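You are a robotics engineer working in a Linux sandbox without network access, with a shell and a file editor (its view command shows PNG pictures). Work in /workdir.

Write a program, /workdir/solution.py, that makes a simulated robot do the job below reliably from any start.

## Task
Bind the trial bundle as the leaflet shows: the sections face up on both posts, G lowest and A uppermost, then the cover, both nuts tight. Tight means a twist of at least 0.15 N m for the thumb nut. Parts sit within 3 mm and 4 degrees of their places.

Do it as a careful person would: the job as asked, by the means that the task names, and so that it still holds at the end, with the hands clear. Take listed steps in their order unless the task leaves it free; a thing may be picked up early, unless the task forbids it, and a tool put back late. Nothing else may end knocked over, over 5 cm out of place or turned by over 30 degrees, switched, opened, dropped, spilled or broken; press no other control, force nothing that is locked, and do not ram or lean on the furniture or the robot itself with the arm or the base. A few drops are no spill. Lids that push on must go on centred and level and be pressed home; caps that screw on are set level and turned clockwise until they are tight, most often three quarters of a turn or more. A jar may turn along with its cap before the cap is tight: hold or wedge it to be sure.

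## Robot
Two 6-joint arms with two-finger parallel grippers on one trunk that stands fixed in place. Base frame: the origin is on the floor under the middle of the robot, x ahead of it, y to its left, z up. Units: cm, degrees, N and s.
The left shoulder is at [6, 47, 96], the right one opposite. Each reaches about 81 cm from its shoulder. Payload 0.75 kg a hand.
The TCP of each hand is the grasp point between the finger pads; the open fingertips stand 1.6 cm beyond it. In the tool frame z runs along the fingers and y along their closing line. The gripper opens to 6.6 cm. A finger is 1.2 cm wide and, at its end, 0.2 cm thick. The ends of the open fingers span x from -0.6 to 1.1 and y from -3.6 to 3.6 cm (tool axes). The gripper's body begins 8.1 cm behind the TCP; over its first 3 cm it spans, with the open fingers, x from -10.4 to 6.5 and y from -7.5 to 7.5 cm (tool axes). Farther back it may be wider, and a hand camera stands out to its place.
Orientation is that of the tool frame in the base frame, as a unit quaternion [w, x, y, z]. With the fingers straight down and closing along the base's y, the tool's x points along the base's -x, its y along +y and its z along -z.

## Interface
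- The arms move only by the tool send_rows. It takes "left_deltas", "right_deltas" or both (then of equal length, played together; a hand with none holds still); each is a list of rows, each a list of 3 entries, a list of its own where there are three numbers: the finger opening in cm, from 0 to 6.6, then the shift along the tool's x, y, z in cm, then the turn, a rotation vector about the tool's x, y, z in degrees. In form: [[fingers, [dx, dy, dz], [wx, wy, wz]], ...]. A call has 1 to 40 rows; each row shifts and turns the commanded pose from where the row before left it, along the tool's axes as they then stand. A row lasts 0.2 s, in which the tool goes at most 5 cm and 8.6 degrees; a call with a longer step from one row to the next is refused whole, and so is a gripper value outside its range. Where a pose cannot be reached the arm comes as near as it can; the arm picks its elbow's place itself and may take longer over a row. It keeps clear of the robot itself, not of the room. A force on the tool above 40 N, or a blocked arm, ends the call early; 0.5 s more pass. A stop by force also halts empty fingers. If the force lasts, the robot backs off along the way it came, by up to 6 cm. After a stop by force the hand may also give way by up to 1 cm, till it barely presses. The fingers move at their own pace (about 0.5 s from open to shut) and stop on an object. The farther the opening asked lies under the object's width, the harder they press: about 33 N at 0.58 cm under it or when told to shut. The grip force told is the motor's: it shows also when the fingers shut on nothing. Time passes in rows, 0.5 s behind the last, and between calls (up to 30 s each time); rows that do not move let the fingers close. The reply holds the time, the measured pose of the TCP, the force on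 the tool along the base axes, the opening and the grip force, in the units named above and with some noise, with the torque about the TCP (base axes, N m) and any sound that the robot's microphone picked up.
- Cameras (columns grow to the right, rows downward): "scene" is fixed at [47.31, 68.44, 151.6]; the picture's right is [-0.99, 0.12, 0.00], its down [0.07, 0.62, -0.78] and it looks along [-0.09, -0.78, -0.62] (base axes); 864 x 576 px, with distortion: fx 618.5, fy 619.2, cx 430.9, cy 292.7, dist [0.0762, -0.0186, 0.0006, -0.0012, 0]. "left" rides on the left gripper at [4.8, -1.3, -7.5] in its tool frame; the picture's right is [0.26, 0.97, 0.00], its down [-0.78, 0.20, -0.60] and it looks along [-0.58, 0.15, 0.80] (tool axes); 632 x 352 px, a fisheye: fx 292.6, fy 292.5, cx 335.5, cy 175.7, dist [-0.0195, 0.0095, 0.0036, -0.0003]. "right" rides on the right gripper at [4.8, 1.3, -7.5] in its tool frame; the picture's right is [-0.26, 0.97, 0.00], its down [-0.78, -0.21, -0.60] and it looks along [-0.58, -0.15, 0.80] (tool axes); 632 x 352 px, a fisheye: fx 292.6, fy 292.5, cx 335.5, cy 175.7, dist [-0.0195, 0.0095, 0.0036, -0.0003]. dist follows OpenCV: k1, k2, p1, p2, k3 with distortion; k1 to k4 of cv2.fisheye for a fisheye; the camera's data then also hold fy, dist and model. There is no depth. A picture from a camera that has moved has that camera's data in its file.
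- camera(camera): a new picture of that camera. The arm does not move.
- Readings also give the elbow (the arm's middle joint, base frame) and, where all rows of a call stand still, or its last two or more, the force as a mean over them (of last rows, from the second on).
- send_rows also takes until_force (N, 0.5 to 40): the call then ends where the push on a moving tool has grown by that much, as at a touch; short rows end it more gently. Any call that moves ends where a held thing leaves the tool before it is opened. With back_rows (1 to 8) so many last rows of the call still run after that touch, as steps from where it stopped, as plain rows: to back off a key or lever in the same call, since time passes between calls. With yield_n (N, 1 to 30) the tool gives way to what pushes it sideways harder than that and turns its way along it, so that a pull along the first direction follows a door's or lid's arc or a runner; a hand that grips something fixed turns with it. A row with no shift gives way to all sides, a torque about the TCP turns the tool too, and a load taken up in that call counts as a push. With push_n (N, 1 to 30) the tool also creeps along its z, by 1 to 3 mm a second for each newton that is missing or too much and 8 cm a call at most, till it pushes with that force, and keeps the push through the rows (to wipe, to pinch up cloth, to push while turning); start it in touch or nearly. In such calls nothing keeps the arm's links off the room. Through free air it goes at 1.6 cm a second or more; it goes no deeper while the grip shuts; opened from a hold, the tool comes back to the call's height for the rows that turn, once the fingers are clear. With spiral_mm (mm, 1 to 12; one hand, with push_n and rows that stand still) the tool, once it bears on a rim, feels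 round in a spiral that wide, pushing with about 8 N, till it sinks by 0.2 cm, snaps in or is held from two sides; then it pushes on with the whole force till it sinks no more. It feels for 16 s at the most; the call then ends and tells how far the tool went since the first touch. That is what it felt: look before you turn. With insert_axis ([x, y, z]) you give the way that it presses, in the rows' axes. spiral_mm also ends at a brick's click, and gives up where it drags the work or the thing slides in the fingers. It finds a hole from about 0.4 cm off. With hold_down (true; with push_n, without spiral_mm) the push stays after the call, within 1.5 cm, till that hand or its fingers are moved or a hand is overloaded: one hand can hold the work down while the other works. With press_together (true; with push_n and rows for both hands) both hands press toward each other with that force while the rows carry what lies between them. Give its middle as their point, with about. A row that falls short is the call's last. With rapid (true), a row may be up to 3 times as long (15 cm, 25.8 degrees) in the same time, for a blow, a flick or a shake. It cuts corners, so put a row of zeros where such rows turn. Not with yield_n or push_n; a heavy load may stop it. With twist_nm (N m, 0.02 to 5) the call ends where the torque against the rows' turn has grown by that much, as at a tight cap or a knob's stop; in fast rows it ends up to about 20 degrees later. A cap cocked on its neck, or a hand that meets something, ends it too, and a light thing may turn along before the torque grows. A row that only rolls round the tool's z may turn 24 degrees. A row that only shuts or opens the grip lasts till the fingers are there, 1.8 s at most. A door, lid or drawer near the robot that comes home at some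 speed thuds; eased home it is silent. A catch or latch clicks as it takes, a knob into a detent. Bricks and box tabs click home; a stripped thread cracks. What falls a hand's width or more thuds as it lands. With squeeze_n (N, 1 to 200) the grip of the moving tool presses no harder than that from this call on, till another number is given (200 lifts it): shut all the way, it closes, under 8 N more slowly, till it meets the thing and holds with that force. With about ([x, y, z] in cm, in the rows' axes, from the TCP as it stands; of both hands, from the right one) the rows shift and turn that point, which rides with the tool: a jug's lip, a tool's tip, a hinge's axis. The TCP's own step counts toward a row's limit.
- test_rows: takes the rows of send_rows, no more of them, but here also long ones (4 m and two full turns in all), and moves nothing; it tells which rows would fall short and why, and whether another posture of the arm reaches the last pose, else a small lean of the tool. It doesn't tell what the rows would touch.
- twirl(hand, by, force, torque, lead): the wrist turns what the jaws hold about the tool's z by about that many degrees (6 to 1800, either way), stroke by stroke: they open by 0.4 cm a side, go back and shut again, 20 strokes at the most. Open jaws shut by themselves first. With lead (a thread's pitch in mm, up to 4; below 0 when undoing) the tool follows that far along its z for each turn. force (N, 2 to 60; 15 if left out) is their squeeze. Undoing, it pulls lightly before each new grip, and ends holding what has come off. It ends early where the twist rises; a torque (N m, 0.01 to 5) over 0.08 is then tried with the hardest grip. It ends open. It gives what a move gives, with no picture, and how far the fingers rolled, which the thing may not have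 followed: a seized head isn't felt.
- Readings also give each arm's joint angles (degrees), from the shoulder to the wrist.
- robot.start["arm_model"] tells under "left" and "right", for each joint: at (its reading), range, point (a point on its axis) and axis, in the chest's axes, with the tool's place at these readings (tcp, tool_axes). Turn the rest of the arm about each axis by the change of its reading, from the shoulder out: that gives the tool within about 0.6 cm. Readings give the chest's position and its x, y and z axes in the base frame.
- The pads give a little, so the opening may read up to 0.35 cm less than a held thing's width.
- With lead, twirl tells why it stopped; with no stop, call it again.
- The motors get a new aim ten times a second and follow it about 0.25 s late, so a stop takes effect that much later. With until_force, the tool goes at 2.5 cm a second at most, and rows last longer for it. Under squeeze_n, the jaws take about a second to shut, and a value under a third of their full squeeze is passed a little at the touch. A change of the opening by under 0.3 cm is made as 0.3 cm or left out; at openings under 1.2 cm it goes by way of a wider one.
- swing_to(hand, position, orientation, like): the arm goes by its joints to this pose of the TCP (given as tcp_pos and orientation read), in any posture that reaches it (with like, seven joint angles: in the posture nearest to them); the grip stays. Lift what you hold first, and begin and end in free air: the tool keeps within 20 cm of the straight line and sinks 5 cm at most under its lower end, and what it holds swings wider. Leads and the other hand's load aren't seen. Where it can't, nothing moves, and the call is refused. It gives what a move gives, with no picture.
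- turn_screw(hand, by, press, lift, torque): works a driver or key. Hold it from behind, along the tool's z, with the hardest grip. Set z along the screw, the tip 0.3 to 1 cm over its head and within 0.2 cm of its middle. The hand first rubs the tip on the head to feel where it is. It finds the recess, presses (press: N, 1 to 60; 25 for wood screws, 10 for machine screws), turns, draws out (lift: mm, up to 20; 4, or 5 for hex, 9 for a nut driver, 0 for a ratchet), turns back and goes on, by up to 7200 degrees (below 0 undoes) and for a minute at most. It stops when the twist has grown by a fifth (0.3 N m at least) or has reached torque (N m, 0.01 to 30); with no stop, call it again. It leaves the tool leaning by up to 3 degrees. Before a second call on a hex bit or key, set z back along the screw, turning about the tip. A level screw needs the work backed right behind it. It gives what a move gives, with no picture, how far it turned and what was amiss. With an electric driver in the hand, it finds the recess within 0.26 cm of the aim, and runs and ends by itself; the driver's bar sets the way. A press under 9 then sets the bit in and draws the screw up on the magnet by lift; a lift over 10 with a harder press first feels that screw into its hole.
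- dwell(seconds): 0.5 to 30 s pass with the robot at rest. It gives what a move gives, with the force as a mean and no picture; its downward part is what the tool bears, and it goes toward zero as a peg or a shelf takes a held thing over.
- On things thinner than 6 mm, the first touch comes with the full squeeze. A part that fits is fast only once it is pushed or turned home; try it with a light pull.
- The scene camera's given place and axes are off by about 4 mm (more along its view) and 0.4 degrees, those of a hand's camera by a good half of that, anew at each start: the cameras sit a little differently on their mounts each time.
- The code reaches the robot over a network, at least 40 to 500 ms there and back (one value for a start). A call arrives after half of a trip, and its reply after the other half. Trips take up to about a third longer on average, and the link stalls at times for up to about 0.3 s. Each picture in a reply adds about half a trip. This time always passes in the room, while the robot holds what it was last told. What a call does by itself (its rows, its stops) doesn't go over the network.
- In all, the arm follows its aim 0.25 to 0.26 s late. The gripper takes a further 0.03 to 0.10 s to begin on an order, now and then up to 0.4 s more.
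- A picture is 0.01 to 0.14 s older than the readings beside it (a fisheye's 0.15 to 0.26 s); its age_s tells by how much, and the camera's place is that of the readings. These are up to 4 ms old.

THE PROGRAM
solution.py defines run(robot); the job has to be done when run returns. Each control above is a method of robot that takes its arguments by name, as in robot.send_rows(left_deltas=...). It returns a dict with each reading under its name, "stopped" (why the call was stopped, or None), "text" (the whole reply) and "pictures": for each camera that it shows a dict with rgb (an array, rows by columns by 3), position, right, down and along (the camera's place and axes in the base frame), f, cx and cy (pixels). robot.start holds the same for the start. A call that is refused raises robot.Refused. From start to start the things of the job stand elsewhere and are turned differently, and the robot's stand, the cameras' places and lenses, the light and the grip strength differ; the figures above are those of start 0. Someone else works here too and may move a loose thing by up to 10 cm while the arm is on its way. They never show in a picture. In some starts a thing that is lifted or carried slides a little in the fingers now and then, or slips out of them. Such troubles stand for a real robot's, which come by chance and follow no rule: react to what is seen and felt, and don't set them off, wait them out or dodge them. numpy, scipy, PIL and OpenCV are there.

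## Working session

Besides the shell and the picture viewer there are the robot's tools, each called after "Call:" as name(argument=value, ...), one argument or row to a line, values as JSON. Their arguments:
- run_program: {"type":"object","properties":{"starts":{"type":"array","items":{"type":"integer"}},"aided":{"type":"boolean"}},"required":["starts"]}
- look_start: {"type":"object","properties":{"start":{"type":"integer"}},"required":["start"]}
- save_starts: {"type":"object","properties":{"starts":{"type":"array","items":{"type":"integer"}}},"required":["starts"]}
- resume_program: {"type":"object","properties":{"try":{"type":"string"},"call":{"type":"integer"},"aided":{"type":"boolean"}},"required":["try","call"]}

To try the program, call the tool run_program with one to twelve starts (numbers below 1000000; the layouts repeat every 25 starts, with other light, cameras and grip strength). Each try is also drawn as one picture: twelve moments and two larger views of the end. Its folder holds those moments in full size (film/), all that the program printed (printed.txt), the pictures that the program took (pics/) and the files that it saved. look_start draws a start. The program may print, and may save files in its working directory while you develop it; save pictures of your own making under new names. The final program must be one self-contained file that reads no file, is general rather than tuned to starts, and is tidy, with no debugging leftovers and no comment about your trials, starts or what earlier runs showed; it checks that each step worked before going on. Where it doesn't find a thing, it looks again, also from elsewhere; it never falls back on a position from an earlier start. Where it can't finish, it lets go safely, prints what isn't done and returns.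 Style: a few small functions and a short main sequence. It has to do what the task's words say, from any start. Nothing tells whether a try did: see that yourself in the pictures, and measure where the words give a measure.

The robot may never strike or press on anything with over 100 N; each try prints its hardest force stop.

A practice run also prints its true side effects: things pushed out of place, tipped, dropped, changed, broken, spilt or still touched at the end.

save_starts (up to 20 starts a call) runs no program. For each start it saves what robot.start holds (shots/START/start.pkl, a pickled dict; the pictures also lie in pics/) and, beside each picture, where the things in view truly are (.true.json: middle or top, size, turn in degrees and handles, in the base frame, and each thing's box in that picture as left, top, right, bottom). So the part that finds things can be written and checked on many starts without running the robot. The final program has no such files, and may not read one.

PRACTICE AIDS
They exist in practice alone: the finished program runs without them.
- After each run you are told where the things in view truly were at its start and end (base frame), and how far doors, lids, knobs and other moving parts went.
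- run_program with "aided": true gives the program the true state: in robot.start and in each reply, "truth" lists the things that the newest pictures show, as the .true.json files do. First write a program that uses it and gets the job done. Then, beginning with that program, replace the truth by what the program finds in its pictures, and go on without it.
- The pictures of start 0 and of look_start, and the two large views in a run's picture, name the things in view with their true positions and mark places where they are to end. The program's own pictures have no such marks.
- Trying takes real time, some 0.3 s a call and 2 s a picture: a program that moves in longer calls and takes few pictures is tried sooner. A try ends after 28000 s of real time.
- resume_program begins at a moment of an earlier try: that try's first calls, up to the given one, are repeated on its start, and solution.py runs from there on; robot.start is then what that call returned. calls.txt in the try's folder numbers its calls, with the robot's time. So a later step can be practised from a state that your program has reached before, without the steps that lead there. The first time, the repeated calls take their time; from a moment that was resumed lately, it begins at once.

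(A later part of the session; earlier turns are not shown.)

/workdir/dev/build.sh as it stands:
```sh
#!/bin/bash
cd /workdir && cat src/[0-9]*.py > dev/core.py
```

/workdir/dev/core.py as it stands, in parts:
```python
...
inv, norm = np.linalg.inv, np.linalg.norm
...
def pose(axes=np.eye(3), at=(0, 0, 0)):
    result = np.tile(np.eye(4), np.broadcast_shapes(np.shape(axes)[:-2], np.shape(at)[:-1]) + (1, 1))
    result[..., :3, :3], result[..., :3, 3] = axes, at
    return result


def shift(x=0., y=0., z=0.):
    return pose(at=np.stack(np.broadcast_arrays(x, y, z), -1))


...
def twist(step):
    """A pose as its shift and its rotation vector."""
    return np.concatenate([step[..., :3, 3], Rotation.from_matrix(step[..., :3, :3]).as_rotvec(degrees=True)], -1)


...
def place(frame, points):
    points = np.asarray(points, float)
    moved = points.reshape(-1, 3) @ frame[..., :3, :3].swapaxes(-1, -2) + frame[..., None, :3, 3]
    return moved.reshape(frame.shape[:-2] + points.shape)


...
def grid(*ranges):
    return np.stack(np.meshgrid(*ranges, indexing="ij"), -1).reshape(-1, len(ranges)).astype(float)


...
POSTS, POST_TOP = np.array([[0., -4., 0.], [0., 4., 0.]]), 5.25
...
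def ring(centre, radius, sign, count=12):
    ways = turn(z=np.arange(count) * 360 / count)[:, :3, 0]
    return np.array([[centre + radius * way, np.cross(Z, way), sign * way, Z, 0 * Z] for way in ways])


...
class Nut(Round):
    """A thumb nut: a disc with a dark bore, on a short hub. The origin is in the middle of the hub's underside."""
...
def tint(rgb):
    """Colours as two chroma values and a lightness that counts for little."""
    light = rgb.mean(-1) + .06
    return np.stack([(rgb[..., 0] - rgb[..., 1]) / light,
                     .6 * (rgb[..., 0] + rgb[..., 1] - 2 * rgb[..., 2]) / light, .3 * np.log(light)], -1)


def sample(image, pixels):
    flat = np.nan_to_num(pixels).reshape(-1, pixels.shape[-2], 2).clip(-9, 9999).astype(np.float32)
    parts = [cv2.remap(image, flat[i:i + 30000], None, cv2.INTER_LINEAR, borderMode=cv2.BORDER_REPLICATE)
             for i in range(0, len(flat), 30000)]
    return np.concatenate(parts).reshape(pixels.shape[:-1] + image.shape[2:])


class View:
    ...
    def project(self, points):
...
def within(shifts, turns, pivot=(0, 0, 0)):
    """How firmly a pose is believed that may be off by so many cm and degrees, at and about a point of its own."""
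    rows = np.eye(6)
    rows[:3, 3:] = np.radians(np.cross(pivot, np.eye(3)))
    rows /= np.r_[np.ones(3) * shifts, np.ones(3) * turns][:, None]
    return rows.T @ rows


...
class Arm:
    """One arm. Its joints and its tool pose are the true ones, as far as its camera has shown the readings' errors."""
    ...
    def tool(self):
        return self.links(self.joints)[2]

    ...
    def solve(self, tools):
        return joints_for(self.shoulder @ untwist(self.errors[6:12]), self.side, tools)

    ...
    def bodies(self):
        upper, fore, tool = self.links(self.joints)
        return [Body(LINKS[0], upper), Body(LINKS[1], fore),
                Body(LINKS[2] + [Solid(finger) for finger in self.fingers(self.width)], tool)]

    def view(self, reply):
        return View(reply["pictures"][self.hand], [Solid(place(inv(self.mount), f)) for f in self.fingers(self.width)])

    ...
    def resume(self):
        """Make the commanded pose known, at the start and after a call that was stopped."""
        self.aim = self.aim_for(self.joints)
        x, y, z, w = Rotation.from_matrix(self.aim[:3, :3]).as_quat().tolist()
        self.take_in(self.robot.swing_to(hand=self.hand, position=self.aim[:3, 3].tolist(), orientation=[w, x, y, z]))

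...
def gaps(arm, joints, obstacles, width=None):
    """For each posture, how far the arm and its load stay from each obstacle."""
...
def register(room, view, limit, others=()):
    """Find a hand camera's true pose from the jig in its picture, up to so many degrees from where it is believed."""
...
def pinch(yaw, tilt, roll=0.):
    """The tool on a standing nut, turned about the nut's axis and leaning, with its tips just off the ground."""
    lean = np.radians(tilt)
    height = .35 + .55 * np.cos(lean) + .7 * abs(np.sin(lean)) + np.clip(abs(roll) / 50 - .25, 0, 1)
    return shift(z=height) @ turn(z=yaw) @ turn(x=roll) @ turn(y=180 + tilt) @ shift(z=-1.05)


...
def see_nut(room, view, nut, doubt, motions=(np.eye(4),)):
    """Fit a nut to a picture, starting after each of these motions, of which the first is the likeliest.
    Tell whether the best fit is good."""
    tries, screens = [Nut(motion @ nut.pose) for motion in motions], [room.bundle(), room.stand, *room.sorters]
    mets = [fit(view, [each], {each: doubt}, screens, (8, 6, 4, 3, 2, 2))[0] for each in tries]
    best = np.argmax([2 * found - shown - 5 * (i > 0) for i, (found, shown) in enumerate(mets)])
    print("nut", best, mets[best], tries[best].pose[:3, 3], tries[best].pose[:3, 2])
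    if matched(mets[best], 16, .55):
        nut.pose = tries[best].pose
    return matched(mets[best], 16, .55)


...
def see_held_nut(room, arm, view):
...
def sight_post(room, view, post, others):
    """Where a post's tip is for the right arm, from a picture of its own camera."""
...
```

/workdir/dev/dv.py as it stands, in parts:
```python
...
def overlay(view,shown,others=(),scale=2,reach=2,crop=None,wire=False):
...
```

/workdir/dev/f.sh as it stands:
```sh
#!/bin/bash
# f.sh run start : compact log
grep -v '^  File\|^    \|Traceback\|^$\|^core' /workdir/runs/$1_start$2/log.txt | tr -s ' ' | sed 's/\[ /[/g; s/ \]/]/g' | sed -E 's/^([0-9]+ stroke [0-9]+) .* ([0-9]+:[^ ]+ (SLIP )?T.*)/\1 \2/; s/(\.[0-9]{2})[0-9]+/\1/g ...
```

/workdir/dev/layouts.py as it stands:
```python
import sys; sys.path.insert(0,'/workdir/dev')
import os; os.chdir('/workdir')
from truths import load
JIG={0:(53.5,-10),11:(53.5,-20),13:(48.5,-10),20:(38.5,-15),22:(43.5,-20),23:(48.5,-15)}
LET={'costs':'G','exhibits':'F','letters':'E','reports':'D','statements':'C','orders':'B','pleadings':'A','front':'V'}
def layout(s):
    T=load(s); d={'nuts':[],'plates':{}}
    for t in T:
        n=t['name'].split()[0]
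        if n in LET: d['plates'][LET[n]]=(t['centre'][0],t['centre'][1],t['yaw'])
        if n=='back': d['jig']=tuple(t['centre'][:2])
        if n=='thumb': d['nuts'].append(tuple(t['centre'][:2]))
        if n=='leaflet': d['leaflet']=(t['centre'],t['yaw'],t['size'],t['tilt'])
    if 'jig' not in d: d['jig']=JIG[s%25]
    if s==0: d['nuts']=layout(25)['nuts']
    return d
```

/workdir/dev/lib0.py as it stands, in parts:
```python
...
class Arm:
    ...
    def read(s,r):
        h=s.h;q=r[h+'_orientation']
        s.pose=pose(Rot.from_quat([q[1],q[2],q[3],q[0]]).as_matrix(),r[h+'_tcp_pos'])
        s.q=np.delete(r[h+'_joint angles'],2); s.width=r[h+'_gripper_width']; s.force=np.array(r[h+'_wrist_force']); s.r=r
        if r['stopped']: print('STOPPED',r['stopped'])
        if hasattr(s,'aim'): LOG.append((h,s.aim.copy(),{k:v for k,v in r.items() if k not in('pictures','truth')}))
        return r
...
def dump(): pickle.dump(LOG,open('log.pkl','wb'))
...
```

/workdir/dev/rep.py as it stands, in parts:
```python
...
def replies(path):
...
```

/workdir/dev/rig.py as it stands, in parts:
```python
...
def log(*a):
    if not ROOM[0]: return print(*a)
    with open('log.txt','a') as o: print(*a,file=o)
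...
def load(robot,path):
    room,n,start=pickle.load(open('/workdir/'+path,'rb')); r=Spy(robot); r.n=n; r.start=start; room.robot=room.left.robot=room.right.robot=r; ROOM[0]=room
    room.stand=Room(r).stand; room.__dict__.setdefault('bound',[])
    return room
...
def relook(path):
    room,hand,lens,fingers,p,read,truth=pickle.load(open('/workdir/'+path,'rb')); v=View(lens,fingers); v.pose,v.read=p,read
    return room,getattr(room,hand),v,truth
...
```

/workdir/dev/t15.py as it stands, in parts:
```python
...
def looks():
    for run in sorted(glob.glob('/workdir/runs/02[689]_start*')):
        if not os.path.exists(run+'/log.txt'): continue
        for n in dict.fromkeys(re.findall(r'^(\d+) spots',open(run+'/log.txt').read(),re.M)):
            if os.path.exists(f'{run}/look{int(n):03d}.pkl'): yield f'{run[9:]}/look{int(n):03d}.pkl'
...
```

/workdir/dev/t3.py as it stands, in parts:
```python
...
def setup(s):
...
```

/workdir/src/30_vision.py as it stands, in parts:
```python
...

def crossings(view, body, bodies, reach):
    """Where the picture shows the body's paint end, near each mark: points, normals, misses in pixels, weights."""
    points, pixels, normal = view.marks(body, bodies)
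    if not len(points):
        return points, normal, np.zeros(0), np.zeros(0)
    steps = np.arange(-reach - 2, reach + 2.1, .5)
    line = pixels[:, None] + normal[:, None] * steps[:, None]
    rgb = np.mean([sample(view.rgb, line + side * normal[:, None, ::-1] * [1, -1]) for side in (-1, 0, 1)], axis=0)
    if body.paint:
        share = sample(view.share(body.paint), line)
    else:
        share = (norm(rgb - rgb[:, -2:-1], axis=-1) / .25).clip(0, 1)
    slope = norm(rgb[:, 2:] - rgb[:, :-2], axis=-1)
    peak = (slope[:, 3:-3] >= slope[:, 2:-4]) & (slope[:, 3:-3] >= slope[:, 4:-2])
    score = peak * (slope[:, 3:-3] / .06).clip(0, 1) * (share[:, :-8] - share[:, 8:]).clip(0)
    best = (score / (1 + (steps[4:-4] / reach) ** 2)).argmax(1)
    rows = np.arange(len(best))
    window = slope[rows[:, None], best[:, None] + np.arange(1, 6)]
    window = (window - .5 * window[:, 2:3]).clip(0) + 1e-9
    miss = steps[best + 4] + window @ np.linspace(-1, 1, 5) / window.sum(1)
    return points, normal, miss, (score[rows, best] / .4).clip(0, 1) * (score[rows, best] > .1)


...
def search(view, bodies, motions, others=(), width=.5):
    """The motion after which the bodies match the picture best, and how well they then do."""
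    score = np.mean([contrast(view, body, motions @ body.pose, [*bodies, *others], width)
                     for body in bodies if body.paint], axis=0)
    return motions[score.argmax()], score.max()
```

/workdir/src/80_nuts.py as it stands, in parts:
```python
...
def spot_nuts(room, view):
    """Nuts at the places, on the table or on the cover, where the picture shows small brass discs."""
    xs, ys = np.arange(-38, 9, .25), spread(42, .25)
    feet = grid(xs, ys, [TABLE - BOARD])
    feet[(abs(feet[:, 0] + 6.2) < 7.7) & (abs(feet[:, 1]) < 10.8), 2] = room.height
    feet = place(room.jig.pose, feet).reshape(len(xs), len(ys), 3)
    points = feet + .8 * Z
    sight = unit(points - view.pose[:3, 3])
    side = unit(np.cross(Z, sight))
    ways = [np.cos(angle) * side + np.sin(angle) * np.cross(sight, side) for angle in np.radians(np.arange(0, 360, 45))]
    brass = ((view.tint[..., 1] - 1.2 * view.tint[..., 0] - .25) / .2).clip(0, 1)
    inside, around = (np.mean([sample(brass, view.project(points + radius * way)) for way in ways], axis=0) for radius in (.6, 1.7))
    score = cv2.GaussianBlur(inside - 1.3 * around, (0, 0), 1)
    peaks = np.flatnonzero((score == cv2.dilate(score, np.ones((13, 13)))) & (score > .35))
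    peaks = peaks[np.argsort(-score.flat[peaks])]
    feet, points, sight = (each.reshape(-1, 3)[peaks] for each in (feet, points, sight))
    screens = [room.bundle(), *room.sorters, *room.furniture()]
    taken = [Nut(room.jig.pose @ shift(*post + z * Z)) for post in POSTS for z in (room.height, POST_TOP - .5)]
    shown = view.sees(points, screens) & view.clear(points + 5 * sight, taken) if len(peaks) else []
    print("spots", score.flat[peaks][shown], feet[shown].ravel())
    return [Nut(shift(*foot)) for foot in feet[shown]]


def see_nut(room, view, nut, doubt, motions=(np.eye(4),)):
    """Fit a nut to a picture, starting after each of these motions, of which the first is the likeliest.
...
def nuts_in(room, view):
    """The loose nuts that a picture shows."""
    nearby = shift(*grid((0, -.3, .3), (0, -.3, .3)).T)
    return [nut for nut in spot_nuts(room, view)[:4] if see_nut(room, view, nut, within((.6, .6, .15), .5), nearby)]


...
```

View /workdir/view/a.png

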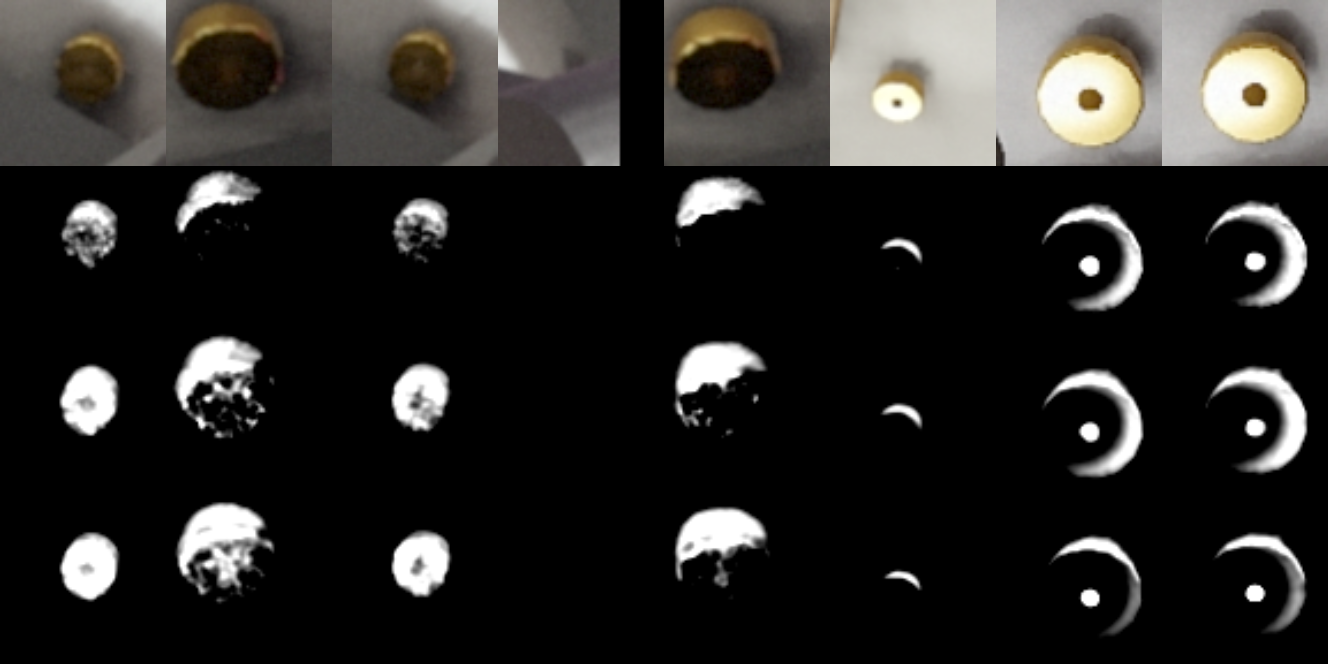

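```bash
cd /workdir && python - <<'EOF'
p='src/80_nuts.py'; s=open(p).read()
s=s.replace('''    brass = ((view.tint[..., 1] - 1.2 * view.tint[..., 0] - .25) / .2).clip(0, 1)
''','''    red, green, blue = cv2.split(cv2.GaussianBlur(view.rgb, (0, 0), 1))
    brass = (9 * (3 * green - red - 2 * blue) / (red + green + blue + .03) - 1.25).clip(0, 1)
''')
s=s.replace("(score > .35))","(score > .2))")
s=s.replace('''    nearby = shift(*grid((0, -.3, .3), (0, -.3, .3)).T)
    return [nut for nut in spot_nuts(room, view)[:4] if see_nut(room, view, nut, within((.6, .6, .15), .5), nearby)]''','''    nearby = shift(*grid(*[(0, -.4, .4, -.8, .8)] * 2).T)
    return [nut for nut in spot_nuts(room, view)[:4] if see_nut(room, view, nut, within((.6, .6, .15), .5), nearby)]''')
open(p,'w').write(s)
EOF
dev/build.sh; cd dev; cat > t17.py <<'EOF'
"""offline: nuts_in on all looks"""
from t15 import *
core.fit=sys.modules['rig']._fit
good=[];t0=time.time();n=0
for path in looks():
    room,arm,v,truth=relook(path); tn=np.array([t['centre'] for t in truth if t['name'].startswith('thumb') and t['centre'][2]<85.3]).reshape(-1,3)
    o=[]; core.print=lambda *a:o.append(a); found=core.nuts_in(room,v); n+=1
    tag=path[5:-4].replace('_start','/').replace('look','')
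    for a,sc in zip(o[1:],o[0][1]):
        d=norm(tn[:,:2]-a[3][:2],axis=1).min(initial=9); r=a[2][0]/max(a[2][1],1)
        if d<2.2 and r>.75: good.append(r)
        elif d<2.2 or r>.45: print(tag,'TRUE' if d<2.2 else 'false',f'{sc:.2f}',a[1],a[2],a[3][:2],f'{d:.1f}')
print(len(good),np.quantile(good,[.1,.5]),(time.time()-t0)/n)
EOF
python t17.py
```

```text
028/17/800 false 0.40 14 [ 9 14] [ 36.25 -15.82] 9.0
028/17/800 false 0.26 8 [25 54] [ 35.25 -19.39] 9.0
028/18/438 TRUE 0.95 0 [35 47] [30.63 -3.53] 0.7
028/18/581 false 0.22 18 [17 27] [44.09 -6.61] 7.5
029/0/651 TRUE 0.67 8 [17 28] [56.41 -6.89] 0.4
029/12/438 TRUE 0.88 10 [33 54] [19.84 -4.1 ] 1.5
029/12/442 TRUE 0.51 6 [31 54] [19.36 -3.97] 1.1
029/12/446 TRUE 0.82 23 [34 54] [20.17 -4.54] 1.9
029/12/450 TRUE 0.48 15 [37 54] [19.28 -3.79] 1.1
029/12/454 TRUE 0.83 22 [34 54] [20.11 -3.71] 1.9
029/12/458 TRUE 0.63 6 [30 54] [19.38 -3.78] 1.2
029/12/462 TRUE 0.80 23 [34 54] [20.31 -4.38] 2.0
029/12/610 TRUE 0.43 15 [28 54] [19.39 -3.85] 1.1
029/12/614 TRUE 0.86 10 [36 54] [19.97 -3.95] 1.7
029/12/618 TRUE 0.51 15 [29 54] [19.33 -4.02] 1.0
029/12/622 TRUE 0.74 17 [32 54] [18.9  -3.74] 0.8
029/12/626 TRUE 0.44 5 [29 54] [19.52 -4.01] 1.2
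029/12/630 TRUE 0.74 5 [32 54] [19.   -3.86] 0.8
029/12/634 TRUE 0.47 0 [25 54] [19.64 -4.  ] 1.4
029/12/638 TRUE 0.81 12 [31 54] [19.83 -3.82] 1.6
029/12/642 TRUE 0.43 15 [29 54] [19.29 -4.04] 1.0
029/12/646 TRUE 0.77 0 [35 54] [19.48 -3.91] 1.2
029/12/650 TRUE 0.52 0 [24 54] [19.87 -4.04] 1.6
029/12/654 TRUE 0.81 1 [40 54] [19.24 -4.17] 0.9
029/12/658 TRUE 0.46 5 [29 54] [19.61 -4.06] 1.3
029/12/662 TRUE 0.77 15 [37 54] [18.93 -3.87] 0.7
029/12/666 TRUE 0.43 15 [35 54] [19.32 -4.05] 1.0
029/5/397 TRUE 0.57 0 [21 29] [ 37.07 -37.53] 1.2
029/9/497 TRUE 0.79 16 [30 54] [60.89 -2.88] 1.8
029/9/678 TRUE 0.51 0 [30 54] [61.35 -2.72] 1.3
124 [0.84 0.98] 0.5099425911903381
```

```bash
cd /workdir/dev; cat > t18.py <<'EOF'
from t15 import *
core.fit=sys.modules['rig']._fit
ims=[]
for n in 438,442,610,614:
    room,arm,v,truth=relook(f'runs/029_start12/look{n}.pkl'); col=[]
    for mode in 0,1,2:
        w=copy(v); w.rgb=[v.rgb,v.rgb*3,np.log(v.rgb+.05)][mode]
        o=[]; core.print=lambda *a:o.append(a); nut=core.spot_nuts(room,v)[0]; p0=nut.pose[:3,3].copy()
        core.see_nut(room,w,nut,within((.6,.6,.15),.5),shift(*grid(*[(0,-.4,.4,-.8,.8)]*2).T)); nut.pose=shift(*o[-1][3]); print(n,mode,o[-1][2],o[-1][3],np.median(sample(v.rgb,v.project(p0+ring(0,2,1)[:,0])),axis=0))
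        col.append(overlay(w,[nut],scale=4,crop=(p0+.7*Z,140),gamma=.6))
    ims.append(np.vstack(col))
cv2.imwrite('/workdir/view/a.png',np.hstack(ims))
EOF
python t18.py
```

```text
438 0 [33 54] [19.84 -4.1  73.99] [0.42 0.39 0.37]
438 1 [38 54] [18.67 -5.17 74.  ] [0.42 0.39 0.37]
438 2 [33 54] [19.16 -4.79 74.  ] [0.42 0.39 0.37]
442 0 [31 54] [19.36 -3.97 73.99] [0.44 0.4  0.38]
442 1 [29 54] [19.63 -3.74 74.05] [0.44 0.4  0.38]
442 2 [33 54] [18.85 -3.68 74.01] [0.44 0.4  0.38]
610 0 [28 54] [19.39 -3.85 73.94] [0.43 0.41 0.38]
610 1 [34 54] [19.31 -4.65 73.99] [0.43 0.41 0.38]
610 2 [30 54] [20.   -3.76 74.03] [0.43 0.41 0.38]
614 0 [36 54] [19.97 -3.95 73.99] [0.4  0.37 0.35]
614 1 [35 54] [18.9  -4.86 74.  ] [0.4  0.37 0.35]
614 2 [35 54] [20.2  -3.95 74.01] [0.4  0.37 0.35]
```

View /workdir/view/a.png

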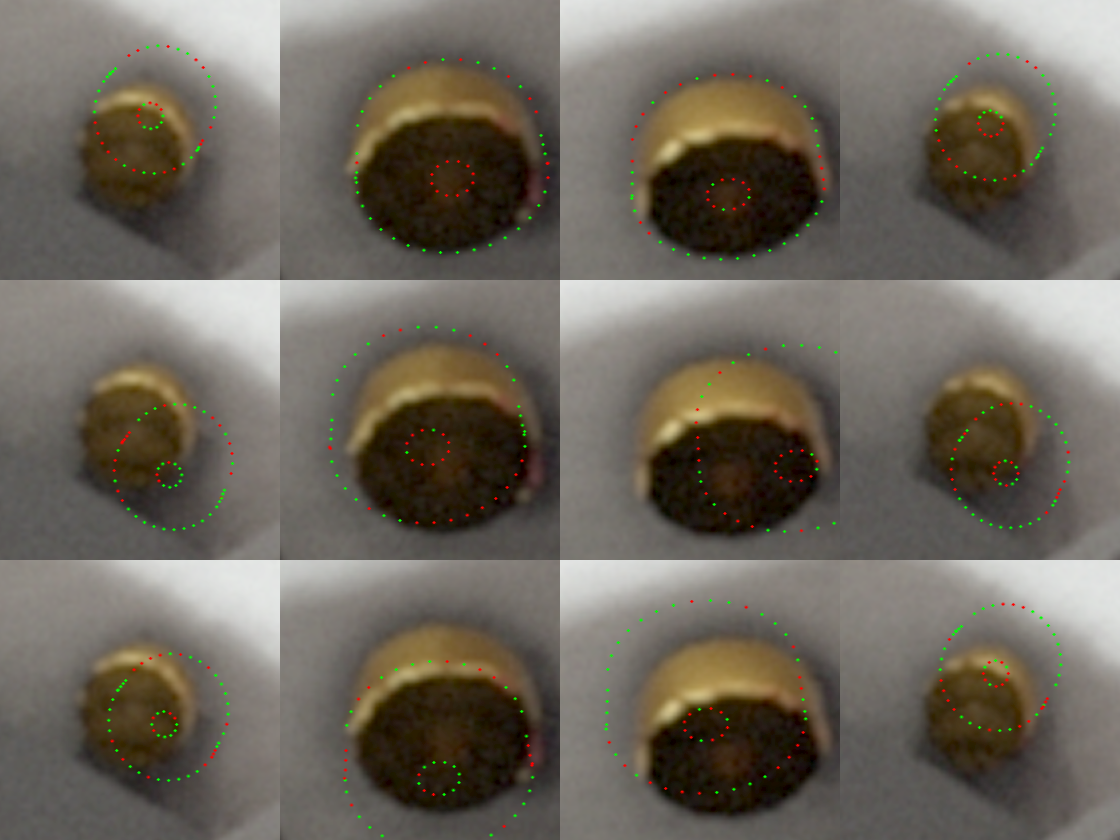

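```bash
cd /workdir/dev; cat > t19.py <<'EOF'
from t15 import *
core.fit=sys.modules['rig']._fit
ims=[]
for n in 438,442,610,654,472:
    room,arm,v,truth=relook(f'runs/029_start12/look{n}.pkl'); core.print=lambda *a:None
    print(n,[(t['centre'],t['tilt'],t['foot_top_z']) for t in truth if t['name'].startswith('thumb')], 'cam',v.pose[:3,3], 'jig',room.jig.pose[:3,3],[t['centre'] for t in truth if t['name'].startswith('back')])
    nut=core.spot_nuts(room,v)[0]; p0=nut.pose[:3,3].copy()
    for z in .15,1.5:
        nut.pose=shift(*p0); met=core.fit(v,[nut],{nut:within((.6,.6,z),.5)},[],(8,6,4,3,2,2)); print('   ',z,met[0],nut.pose[:3,3],norm(v.pose[:3,3]-p0).round(1))
    ims.append(overlay(v,[nut],scale=4,crop=(p0+.7*Z,140),gamma=.6))
cv2.imwrite('/workdir/view/a.png',np.hstack(ims))
EOF
python t19.py
```

```text
438 [([26.7, -26.8, 74.6], 0, [74.0, 75.3]), ([18.3, -4.2, 74.6], 0, [74.0, 75.3])] cam [27.64 -5.35 96.48] jig [ 45.38 -14.82  80.2 ] [[38.4, -15.1, 82.7]]
    0.15 [18 54] [19.18 -4.14 74.  ] 24.1
    1.5 [22 54] [19.17 -4.15 73.94] 24.1
442 [([26.7, -26.8, 74.6], 0, [74.0, 75.3]), ([18.3, -4.2, 74.6], 0, [74.0, 75.3])] cam [27.09 -5.21 86.67] jig [ 45.38 -14.82  80.2 ] [[38.4, -15.1, 82.7]]
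    0.15 [22 54] [19.64 -3.76 74.02] 14.8
    1.5 [25 54] [20.03 -3.89 74.74] 14.8
610 [([44.6, -19.1, 84.9], 0, [84.3, 85.6]), ([18.3, -4.2, 74.6], 0, [74.0, 75.3])] cam [28.59 -6.   85.38] jig [ 45.38 -14.82  80.2 ] [[38.4, -15.1, 82.7]]
    0.15 [22 54] [19.84 -3.89 74.02] 14.6
    1.5 [25 54] [20.18 -4.   74.59] 14.6
654 [([44.6, -19.1, 84.9], 0, [84.3, 85.6]), ([18.3, -4.2, 74.6], 0, [74.0, 75.3])] cam [28.02 -5.31 96.35] jig [ 45.38 -14.82  80.2 ] [[38.4, -15.1, 82.7]]
    0.15 [29 54] [19.53 -3.92 74.  ] 24.0
    1.5 [30 54] [19.57 -3.92 74.19] 24.0
472 [([26.7, -26.8, 74.6], 0, [74.0, 75.3]), ([18.3, -4.2, 74.6], 0, [74.0, 75.3])] cam [ 20.19 -25.74  86.87] jig [ 45.38 -14.82  80.2 ] [[38.4, -15.1, 82.7]]
    0.15 [47 54] [ 27.66 -26.55  73.92] 14.9
    1.5 [35 54] [ 27.34 -26.61  74.37] 14.9
```

View /workdir/view/a.png

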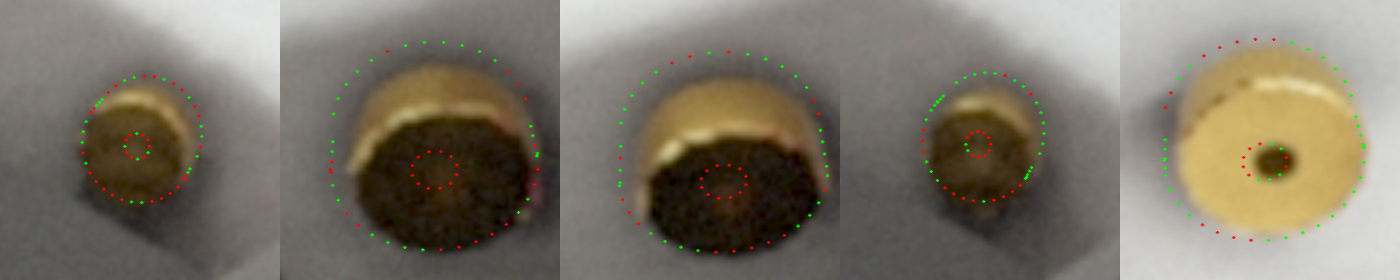

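```bash
cd /workdir; python - <<'EOF'
p='src/30_vision.py'; s=open(p).read()
s=s.replace('''        share = (norm(rgb - rgb[:, -2:-1], axis=-1) / .25).clip(0, 1)
''','''        share = unlike(body, rgb)
''')
s=s.replace('''def crossings(''','''def unlike(body, rgb):
    return (norm(rgb - rgb[:, -2:-1], axis=-1) / .25).clip(0, 1)


def crossings(''')
open(p,'w').write(s)
EOF
dev/build.sh; cd dev; cat > t20.py <<'EOF'
"""offline: nut fits under several edge measures"""
from t15 import *
core.fit=sys.modules['rig']._fit
old=core.unlike
def mk(sc,lo=0,k=1):
    def f(body,rgb):
        t=tint(rgb.clip(0))*[1,1,k]; return ((norm(t-t[:,-2:-1],axis=-1)-lo)/sc).clip(0,1)
    return f
U=[old,mk(.3),mk(.5),mk(.3,.08),mk(.3,.1,1.5)]
def kinds():
    for run in sorted(glob.glob('/workdir/runs/02[9]_start*'))+sorted(glob.glob('/workdir/runs/028_start1[1478]')):
        L=open(run+'/log.txt').read(); sp=set(re.findall(r'^(\d+) spots',L,re.M)); R=open(run+'/replies.txt').read()
        for n in dict.fromkeys(re.findall(r'^(\d+) (?:spots|nut)',L,re.M)):
            if os.path.exists(f'{run}/look{int(n):03d}.pkl'): yield f'{run[9:]}/look{int(n):03d}.pkl', 'loose' if n in sp else 'held' if re.search(rf'^#{n} look<(seat|rest)',R,re.M) or re.search(rf'^#{n} look<look<(seat|rest)',R,re.M) else 'post'
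res={}
for path,kind in list(kinds())[int(sys.argv[1])::2]:
    for i,u in enumerate(U):
        core.unlike=u; room,arm,v,truth=relook(path); o=[]; core.print=lambda *a:o.append(a)
        tn=np.array([t['centre'] for t in truth if t['name'].startswith('thumb')]).reshape(-1,3)
        if kind=='loose': core.nuts_in(room,v)
        elif kind=='held': core.see_held_nut(room,arm,v)
        else:
            t=tn[norm(tn-arm.tool[:3,3],axis=1).argmin()]; post=min((place(room.jig.pose,p) for p in POSTS),key=lambda p:norm(p[:2]-t[:2]))
            core.see_nut(room,v,Nut(shift(*post[:2],t[2]-.62)),within(.4,.5),shift(*grid((0,-.4,.4),(0,-.4,.4)).T))
        for j,a in enumerate(a for a in o if a[0]=='nut'):
            d=norm(tn[:,:2]-a[3][:2],axis=1).min(initial=9)
            res.setdefault((path,kind if d<2.2 else 'false',j),[]).append((a[2][0]/max(a[2][1],1),a[3]))
pickle.dump(res,open(f'/tmp/t20_{sys.argv[1]}.pkl','wb'))
EOF
(OMP_NUM_THREADS=1 OPENBLAS_NUM_THREADS=1 python t20.py 0 & OMP_NUM_THREADS=1 OPENBLAS_NUM_THREADS=1 python t20.py 1; wait); cat > t21.py <<'EOF'
import pickle,numpy as np
np.set_printoptions(precision=2,suppress=True,linewidth=200)
res={**pickle.load(open('/tmp/t20_0.pkl','rb')),**pickle.load(open('/tmp/t20_1.pkl','rb'))}; n=max(map(len,res.values()))
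for name,sel in [('dark',lambda k:k[1]=='loose' and '9_start12/' in k[0]),('loose',lambda k:k[1]=='loose' and '9_start12/' not in k[0]),('held',lambda k:k[1]=='held'),('post',lambda k:k[1]=='post'),('false',lambda k:k[1]=='false')]:
    v=[x for k,x in res.items() if sel(k) and len(x)==n]
    if not v: continue
    r=np.array([[a[0] for a in x] for x in v]); d=np.array([[np.linalg.norm(a[1]-x[0][1]) for a in x] for x in v])
    print(name,len(v),'min',r.min(0),'q10',np.quantile(r,.1,axis=0),'med',np.median(r,0),'max',r.max(0),'dmed',np.median(d,0),'d90',np.quantile(d,.9,axis=0))
EOF
python t21.py
```

```text
dark 29 min [0.44 0.63 0.61 0.65 0.59] q10 [0.53 0.66 0.63 0.69 0.65] med [0.63 0.8  0.76 0.81 0.78] max [1.   0.98 1.   0.98 0.98] dmed [0.   0.13 0.12 0.11 0.14] d90 [0.   0.84 0.86 0.87 0.85]
loose 113 min [0.56 0.48 0.5  0.46 0.41] q10 [0.81 0.87 0.91 0.89 0.91] med [0.96 0.98 0.98 0.98 0.98] max [1. 1. 1. 1. 1.] dmed [0.   0.01 0.01 0.01 0.01] d90 [0.   0.04 0.05 0.05 0.05]
held 57 min [0.63 0.72 0.71 0.72 0.69] q10 [0.7  0.8  0.83 0.81 0.81] med [0.85 0.89 0.91 0.9  0.9 ] max [1. 1. 1. 1. 1.] dmed [0.   0.01 0.01 0.01 0.01] d90 [0.   0.14 0.06 0.03 0.06]
post 20 min [0.89 0.87 0.91 0.91 0.91] q10 [0.91 0.89 0.92 0.91 0.91] med [0.96 0.93 0.94 0.94 0.94] max [1.   0.98 1.   1.   1.  ] dmed [0.   0.01 0.01 0.01 0.01] d90 [0.   0.02 0.01 0.02 0.03]
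false 3 min [0.46 0.52 0.48 0.46 0.52] q10 [0.5  0.52 0.49 0.47 0.52] med [0.63 0.52 0.52 0.5  0.52] max [0.64 0.58 0.77 0.77 0.85] dmed [0.   1.61 0.3  0.27 0.3 ] d90 [0.   2.01 1.36 0.86 1.38]
```

```bash
cd /workdir/dev; cat > t22.py <<'EOF'
"""offline: post fits under edge measures"""
from rig import *
import re
core.fit=F=sys.modules['rig']._fit; old=core.unlike
def new(body,rgb):
    t=tint(rgb); return ((norm(t-t[:,-2:-1],axis=-1)-.08)/.3).clip(0,1)
R={'reg':[], 'post':[]}
for run in sorted(glob.glob('/workdir/runs/029_start*'))[int(sys.argv[1])::2]:
    for f in sorted(glob.glob(run+'/fit*_register.jpg'))[6::2]+sorted(glob.glob(run+'/fit*_sight_post.jpg')):
        n=f.split('/')[-1][3:6]; out=[]
        for u in old,new:
            core.unlike=u; room,arm,v,truth=relook(f'{run[9:]}/look{n}.pkl'); o=[]; core.print=lambda *a:o.append(a)
            if 'register' in f:
                last=[]; core.fit=lambda *a:(last.append(F(*a)),last[-1])[1]; r=room.right
                core.register(room,v,3,[*r.bodies(),r.held] if arm is room.left and r.held else room.bound); core.fit=F
                out.append((last[-1][2,0]/max(1,last[-1][2,1]),place(inv(v.pose),place(room.jig.pose,POST_TOP*Z))))
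            else:
                post=room.jig.pose@shift(*POSTS[len(room.bound)]+POST_TOP*Z); core.see_held_nut(room,arm,v); p=core.sight_post(room,v,post,[arm.held]); m=o[-1][2]
                out.append((m[2]/max(1,m[3]),p))
        R['reg' if 'register' in f else 'post'].append((out[0][0],out[1][0],norm(out[0][1]-out[1][1])))
for k,v in R.items(): print(k,len(v),np.quantile(v,[0,.1,.5,.9,1],axis=0).T.tolist().__repr__()[:0],*np.quantile(v,[0,.1,.5,.9,1],axis=0).T)
EOF
export OMP_NUM_THREADS=1 OPENBLAS_NUM_THREADS=1; (python t22.py 0 & python t22.py 1; wait)
```

```text
reg 41  [0.   0.   0.74 0.91 0.97] [0.   0.   0.86 0.95 1.  ] [0.   0.   0.01 0.03 0.06]
post 5  [0.51 0.54 0.83 0.98 1.  ] [0.54 0.55 0.94 0.95 0.96] [0.   0.   0.01 0.02 0.03]
reg 50  [0.   0.   0.75 0.89 1.  ] [0.   0.   0.83 0.96 1.  ] [0.   0.   0.01 0.02 0.05]
post 11  [0.81 0.89 0.95 1.   1.  ] [0.78 0.84 0.89 1.   1.  ] [0.   0.   0.   0.02 0.05]
```

```bash
cd /workdir && python - <<'EOF'
p='src/30_vision.py'; s=open(p).read()
s=s.replace('''def unlike(body, rgb):
    return (norm(rgb - rgb[:, -2:-1], axis=-1) / .25).clip(0, 1)


''','')
s=s.replace('''        share = unlike(body, rgb)
''','''        share = ((norm(tint(rgb) - tint(rgb[:, -2:-1]), axis=-1) - .08) / .3).clip(0, 1)
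''')
open(p,'w').write(s)
p='src/80_nuts.py'; s=open(p).read()
s=s.replace("16, .55)","16, .6)")
open(p,'w').write(s)
EOF
dev/build.sh
cat > solution.py <<'EOF'
import sys; sys.path.insert(0,'/workdir/dev')
from core import *
def run(robot):
    arm=Arm(robot,'right'); arm.resume()
    def test(poses):
        P=np.array([arm.aim,*poses]); st=twist(inv(P[:-1])@P[1:])
        return robot.test_rows(right_deltas=[[3.5,s[:3].tolist(),s[3:].tolist()] for s in st])
    r=test([shift(x,-8,74)@pinch(180,0) for x in (30,26,24,23,22,21,20,19)])
    print({k:v for k,v in r.items() if k!='pictures'})
EOF
```

```text
(no output)
```

Call:
run_program(
  starts=[0],
)

```text
start 0: the program ran to its end; ended at 1 s after 2 calls; force stops 0; side effects: none; picture: runs/035_start0/film.png
truly, at the start (base frame, cm): costs section middle [42.5, 14.3, 83.5], turned -165.0 degrees; exhibits section middle [57.6, -33.9, 83.5], turned -24.0 degrees; letters section middle [39.7, 24.9, 83.5], turned -165.0 degrees; reports section middle [53.1, -43.9, 83.5], turned -24.0 degrees; statements section middle [43.9, 8.9, 83.5], turned -165.0 degrees; orders section middle [55.4, -38.9, 83.5], turned -24.0 degrees; pleadings section middle [41.1, 19.6, 83.5], turned -165.0 degrees; front cover middle [50.9, -49.0, 83.1], turned -24.0 degrees; thumb nut middle [38.1, -22.7, 74.6], turned 101.0 degrees; paper sorter middle [41.8, 16.9, 76.5], turned -75.0 degrees; paper sorter middle [54.3, -41.4, 76.5], turned -114.0 degrees
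truly, at the end (base frame, cm): costs section middle [42.5, 14.3, 83.5], turned -165.0 degrees; exhibits section middle [57.6, -33.9, 83.5], turned -24.0 degrees; letters section middle [39.7, 24.9, 83.5], turned -165.0 degrees; reports section middle [53.1, -43.9, 83.5], turned -24.0 degrees; statements section middle [43.9, 8.9, 83.5], turned -165.0 degrees; orders section middle [55.4, -38.9, 83.5], turned -24.0 degrees; pleadings section middle [41.1, 19.6, 83.5], turned -165.0 degrees; front cover middle [50.9, -49.0, 83.1], turned -24.0 degrees; thumb nut middle [38.1, -22.7, 74.6], turned 101.0 degrees; paper sorter middle [41.8, 16.9, 76.5], turned -75.0 degrees; paper sorter middle [54.3, -41.4, 76.5], turned -114.0 degrees
{'stopped': None, 'text': "right hand would fall short: row 7, 8 (row 7: the arm would meet the robot's body; short by 0.6 cm and 0.0 degrees; no clear posture reaches the last pose from here; it does with the tool turned by [-21.0, 21.0, 0.0] degrees about the base axes)", 'right hand would fall short': "row 7, 8 (row 7: the arm would meet the robot's body; short by 0.6 cm and 0.0 degrees; no clear posture reaches the last pose from here; it does with the tool turned by [-21.0, 21.0, 0.0] degrees about the base axes)"}
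```

```bash
cd /workdir && dev/f.sh 029 20 130 | sed -n '/== r at/,$p' | grep -v "^[0-9]* stroke" | head -14; grep -n "out of reach" runs/029_start20/replies.txt | head -5 | cut -c1-260; for d in runs/029_start*; do echo $d $(awk '/^#[0-9]+ /{h=$1" "$2} /out of reach/{print h}' $d/replies.txt | awk '{print $2}' | sort | uniq -c | tr -s ' ' | tr '\n' ' '); done
```

```text
== r at call 486 cpu 48
491 spots [0.89] [23.94 -11.6 74.]
491 nut 0 [50 54] [24.02 -11.5 73.96] [0. 0. 1.] 
491 pinch right [125.29 2.79 -1.79] 0.17 5.68 [65.14 30.7 108.71 -5.01 40.54 -56.32]
492 pinch left [62.22 7.14 -4.54] 0.10 10.32 [72.4 64.37 40.91 1.97 66.52 133.66]
496 spots [0.74] [23.94 -11.1 74.]
496 nut 3 [48 54] [23.58 -11.32 74.02] [-0. 0. 1.] T[23.7, -11.1][74.0, 75.3] y84 t0
505 grip 0.0 [0.51 -0.72 -0.56 2.34 1.87 -1.91]
507 pinch right [181.47 5.03 0.25] 0.19 5.34 [66.53 29.79 110.44 -7.48 38.11 -109.13]
508 pinch left [236.97 -7.98 4.61] 0.13 9.76 [72.27 62.81 43.99 3.52 64.66 -52.37]
511 spots [] []
515 spots [0.66] [22.72 -7.09 74.]
515 nut 0 [44 54] [22.82 -6.89 73.99] [0. 0. 1.] 
515 pinch right [179.04 2.07 -0.02] 0.65 2.72 [68.49 35.09 99.49 -2.61 44.69 -108.71]
9065:right hand out of reach, approached as far as the arm can: row 2 (row 2: the arm would meet the robot's body; short by 0.5 cm and 0.0 degrees)
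9150:right hand out of reach, approached as far as the arm can: row 2 (row 2: the arm would meet the robot's body; short by 0.6 cm and 1.0 degrees)
9172:right hand out of reach, approached as far as the arm can: row 3 (row 3: the arm would meet the robot's body; short by 0.3 cm and 0.0 degrees)
runs/029_start0
runs/029_start1
runs/029_start12
runs/029_start17
runs/029_start18
runs/029_start20 3 send<follow<settle
runs/029_start23
runs/029_start3
runs/029_start5
runs/029_start6 1 send<follow<glide
runs/029_start7
runs/029_start9
```

```bash
cd /workdir && cat > solution.py <<'EOF'
import sys; sys.path.insert(0,'/workdir/dev')
from core import *
import re,pickle
def run(robot):
    arm=Arm(robot,'right'); arm.resume(); out=[]
    def test(poses):
        P=np.array([arm.aim,*poses]); st=twist(inv(P[:-1])@P[1:])
        return robot.test_rows(right_deltas=[[W,s[:3].tolist(),s[3:].tolist()] for s in st])['text']
    xs=np.r_[36,np.arange(31,14,-.5)]
    for W,dz in (3.5,0),(3.5,-1),(3.5,1.5),(0.,0):
      for yaw in range(-30,300,15):
        for tilt in (-30,-15,0,15,30):
            if dz or not W:
                if yaw%45 or abs(tilt)==30: continue
            P=[shift(x,-8,74+dz)@pinch(yaw,tilt) for x in xs]
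            t=test([shift(40,-20,100)@pinch(yaw/2,0),shift(36,-8,90)@pinch(yaw,tilt),*P])
            out.append((W,dz,yaw,tilt,t))
    pickle.dump((xs,out),open('probe.pkl','wb'))
EOF
```

```text
(no output)
```

Call:
run_program(
  starts=[0],
  aided=true,
)

```text
start 0: the program ran to its end; ended at 22 s after 174 calls; force stops 0; side effects: none; picture: runs/036_start0/film.png
truly, at the start (base frame, cm): costs section middle [42.5, 14.3, 83.5], turned -165.0 degrees; exhibits section middle [57.6, -33.9, 83.5], turned -24.0 degrees; letters section middle [39.7, 24.9, 83.5], turned -165.0 degrees; reports section middle [53.1, -43.9, 83.5], turned -24.0 degrees; statements section middle [43.9, 8.9, 83.5], turned -165.0 degrees; orders section middle [55.4, -38.9, 83.5], turned -24.0 degrees; pleadings section middle [41.1, 19.6, 83.5], turned -165.0 degrees; front cover middle [50.9, -49.0, 83.1], turned -24.0 degrees; thumb nut middle [38.1, -22.7, 74.6], turned 101.0 degrees; paper sorter middle [41.8, 16.9, 76.5], turned -75.0 degrees; paper sorter middle [54.3, -41.4, 76.5], turned -114.0 degrees
truly, at the end (base frame, cm): costs section middle [42.5, 14.3, 83.5], turned -165.0 degrees; exhibits section middle [57.6, -33.9, 83.5], turned -24.0 degrees; letters section middle [39.7, 24.9, 83.5], turned -165.0 degrees; reports section middle [53.1, -43.9, 83.5], turned -24.0 degrees; statements section middle [43.9, 8.9, 83.5], turned -165.0 degrees; orders section middle [55.4, -38.9, 83.5], turned -24.0 degrees; pleadings section middle [41.1, 19.6, 83.5], turned -165.0 degrees; front cover middle [50.9, -49.0, 83.1], turned -24.0 degrees; thumb nut middle [38.1, -22.7, 74.6], turned 101.0 degrees; paper sorter middle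 [41.8, 16.9, 76.5], turned -75.0 degrees; paper sorter middle [54.3, -41.4, 76.5], turned -114.0 degrees
```

```bash
cd /workdir/dev && cat > p1.py <<'EOF'
import pickle,re,numpy as np
xs,out=pickle.load(open('/workdir/runs/036_start0/probe.pkl','rb'))
def minx(t):
    m=re.search(r'row ([\d, to]+?) \(row (\d+): ([^;]+);',t)
    if not m: return 14.,''
    k=int(m[2])-3
    return (xs[k-1] if k>0 else 99),('' if 'body' in m[3] else '*')
if __name__=='__main__':
    from collections import defaultdict
    T=defaultdict(list)
    for W,dz,yaw,tilt,t in out: T[W,dz,yaw].append('%5.1f%1s'%minx(t))
    for k,v in T.items(): print(k,*v)
    print(out[70][-1]); print(out[3][-1])
EOF
python p1.py
```

```text
(3.5, 0, -30)  27.0   25.0   23.0   21.5   20.5 
(3.5, 0, -15)  27.5   26.0   23.0   20.5   19.5 
(3.5, 0, 0)  28.0   26.5   23.5   19.0   18.0 
(3.5, 0, 15)  28.0   26.5   23.5   20.5   19.5 
(3.5, 0, 30)  27.5   26.0   23.5   21.5   99.0*
(3.5, 0, 45)  27.5   25.5   24.0   22.5   99.0*
(3.5, 0, 60)  27.5   26.0   25.0   23.5   99.0*
(3.5, 0, 75)  26.5   26.0   25.5   24.5   24.0 
(3.5, 0, 90)  25.5   25.5   25.0   25.5   25.5 
(3.5, 0, 105)  24.0   24.5   25.5   26.0   27.0 
(3.5, 0, 120)  23.0   23.5   25.0   26.0   28.0 
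(3.5, 0, 135)  21.5   22.5   24.0   28.5   30.5 
(3.5, 0, 150)  20.5   21.5   23.0   30.0   36.0 
(3.5, 0, 165)  19.0   20.5   22.0   31.0   36.0 
(3.5, 0, 180)  17.5   18.5   20.5   36.0   36.0 
(3.5, 0, 195)  19.0   20.5   22.0   31.0   36.0 
(3.5, 0, 210)  20.0   21.5   23.0   30.5   36.0 
(3.5, 0, 225)  99.0*  22.5   24.0   28.5   30.5 
(3.5, 0, 240)  99.0*  99.0*  99.0*  99.0*  99.0*
(3.5, 0, 255)  99.0*  99.0*  99.0*  99.0*  99.0*
(3.5, 0, 270)  99.0*  99.0*  99.0*  99.0*  99.0*
(3.5, 0, 285)  99.0*  99.0*  99.0*  99.0*  99.0*
(3.5, -1, 0)  26.5   24.0   21.0 
(3.5, -1, 45)  26.0   24.0   22.5 
(3.5, -1, 90)  25.5   25.5   25.5 
(3.5, -1, 135)  22.5   24.0   29.0 
(3.5, -1, 180)  18.5   21.5   36.0 
(3.5, -1, 225)  22.5   24.5   29.0 
(3.5, -1, 270)  99.0*  99.0*  99.0*
(3.5, 1.5, 0)  26.0   20.5   19.0 
(3.5, 1.5, 45)  25.0   24.0   22.5 
(3.5, 1.5, 90)  24.0   23.5   23.5 
(3.5, 1.5, 135)  22.5   24.0   25.0 
(3.5, 1.5, 180)  18.5   20.5   22.0 
(3.5, 1.5, 225)  22.5   24.0   25.0 
(3.5, 1.5, 270)  99.0*  99.0*  99.0*
(0.0, 0, 0)  26.5   23.5   19.0 
(0.0, 0, 45)  25.5   24.0   22.5 
(0.0, 0, 90)  25.5   25.0   25.5 
(0.0, 0, 135)  22.5   24.0   28.5 
(0.0, 0, 180)  18.5   20.5   36.0 
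(0.0, 0, 225)  22.5   24.0   28.5 
(0.0, 0, 270)  99.0*  99.0*  99.0*
right hand would fall short: row 32, 33, 34, 35, 36, 37 (row 32: the arm would meet the robot's body; short by 0.8 cm and 0.0 degrees; no clear posture reaches the last pose from here)
right hand would fall short: row 24, 25, 26, 27, 28, 29, 30, 31, 32, 33, 34, 35, 36, 37 (row 24: the arm would meet the robot's body; short by 0.7 cm and 0.0 degrees; no clear posture reaches the last pose from here)
```

```bash
cd /workdir/dev && cat > p2.py <<'EOF'
from t3 import *
from p1 import xs,out,minx
from collections import defaultdict
room=setup(0); arm=room.right
T=defaultdict(list)
for W,dz,yaw,tilt,t in out:
    x,f=minx(t)
    if f or not W: continue
    j=arm.solve(shift(x+.2,-8,74+dz)@pinch(yaw,tilt))
    T[dz,yaw].append('%5.1f'%gaps(arm,j,[room.stand],3.5)[0,0])
for k,v in T.items(): print(k,*v)
EOF
python p2.py; cat t3.py | head -30
```

```text
(0, -30)  -1.8  -1.2  -0.9   0.3   0.6
(0, -15)  -1.7  -0.9  -0.9   0.2   0.8
(0, 0)  -1.0   0.0  -0.8   0.2   0.1
(0, 15)  -1.2  -0.4  -0.9   0.2   0.8
(0, 30)  -1.3  -0.6  -0.9   0.3
(0, 45)  -0.2  -0.3  -0.2   0.4
(0, 60)  -0.1   0.0   0.8   0.6
(0, 75)  -0.2   0.0   0.8   0.6   0.1
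(0, 90)   0.2   0.2   0.8   0.2   0.2
(0, 105)   0.2   0.6   0.8   0.0   0.3
(0, 120)   0.9   0.6   0.8  -0.6  -0.3
(0, 135)   0.7   0.6   0.8  -0.4  -0.8
(0, 150)   0.9   0.7   0.8  -0.4   1.7
(0, 165)   0.5   0.9   0.8  -0.1   0.6
(0, 180)   0.1   0.2   0.8   4.0   0.6
(0, 195)   0.5   0.9   0.8  -0.1   0.6
(0, 210)   0.4   0.7   0.8   0.1   1.7
(0, 225)   0.6   0.8  -0.4  -0.8
(-1, 0)  -0.2  -0.3  -0.3
(-1, 45)  -0.3  -0.2  -0.2
(-1, 90)   0.2   0.2   0.2
(-1, 135)   0.2  -0.2  -0.3
(-1, 180)   0.3   0.1   3.4
(-1, 225)   0.2  -0.2  -0.3
(1.5, 0)  -0.0   0.5   0.3
(1.5, 45)  -0.5   0.6   0.4
(1.5, 90)   0.9   0.4   0.4
(1.5, 135)   0.6   1.1  -0.4
(1.5, 180)   0.1   0.8  -0.4
(1.5, 225)   0.6   1.1  -0.4
from d2 import *
from layouts import layout
import time
def setup(s):
    r=Fake(s); room=Room(r); L=layout(s); room.put_jig(shift(L['jig'][0]+6.2,L['jig'][1],BOARD)); room.unseen=[]
    by={('V' if p.name=='cover' else p.name[-1]):p for p in room.plates}
    for ks in('EAGC','VDBF'):
        c=np.mean([L['plates'][k] for k in ks],0); room.sorters.append(Sorter(shift(c[0],c[1],74)@turn(z=L['plates'][ks[0]][2]),[by[k] for k in ks]))
    for n in L['nuts']:
        b=Round(np.zeros((1,3)),NUT_RADIUS,0,NUT_HEIGHT); b.pose=shift(*n,TABLE); room.nuts=getattr(room,"nuts",[])+[Nut(b.pose)]
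    for a in(room.left,room.right): a.told=a.links(np.array([0,-35,95,0,100,0.]))[2]
    return room
def sa(plate,tool): return f"({tool[1,3]:.1f},{np.degrees(np.arctan2(tool[1,2],tool[0,2])):.0f}{'f' if tool[2,1]<0 else ''})"
if __name__=='__main__':
  for s in range(25):
    room=setup(s); out=[]; t=time.time()
    for p in room.plates:
        so=[x for x in room.sorters if p in x.slots][0]
        try:
            arm,tool,end=plan_pick(room,p); o=arm.hand[0]+sa(p,tool); del so.slots[p]
            if arm is room.left:
                arm.held=p; arm.in_hand=inv(tool); arm.told=end@tool; p.pose=end; q=meeting(room,p); tools,costs=taking_grasps(room,p); tool=tools[costs.argmin()]; o+=sa(p,tool); arm.held=None; arm.told=arm.links(np.array([0,-35,95,0,100,0.]))[2]
        except Unfinished as e: o='!!'+str(e); so.slots.pop(p,0); room.left.held=None
        out.append(o); room.stack.append(p)
    print(s,round(time.time()-t),' '.join(out))
```

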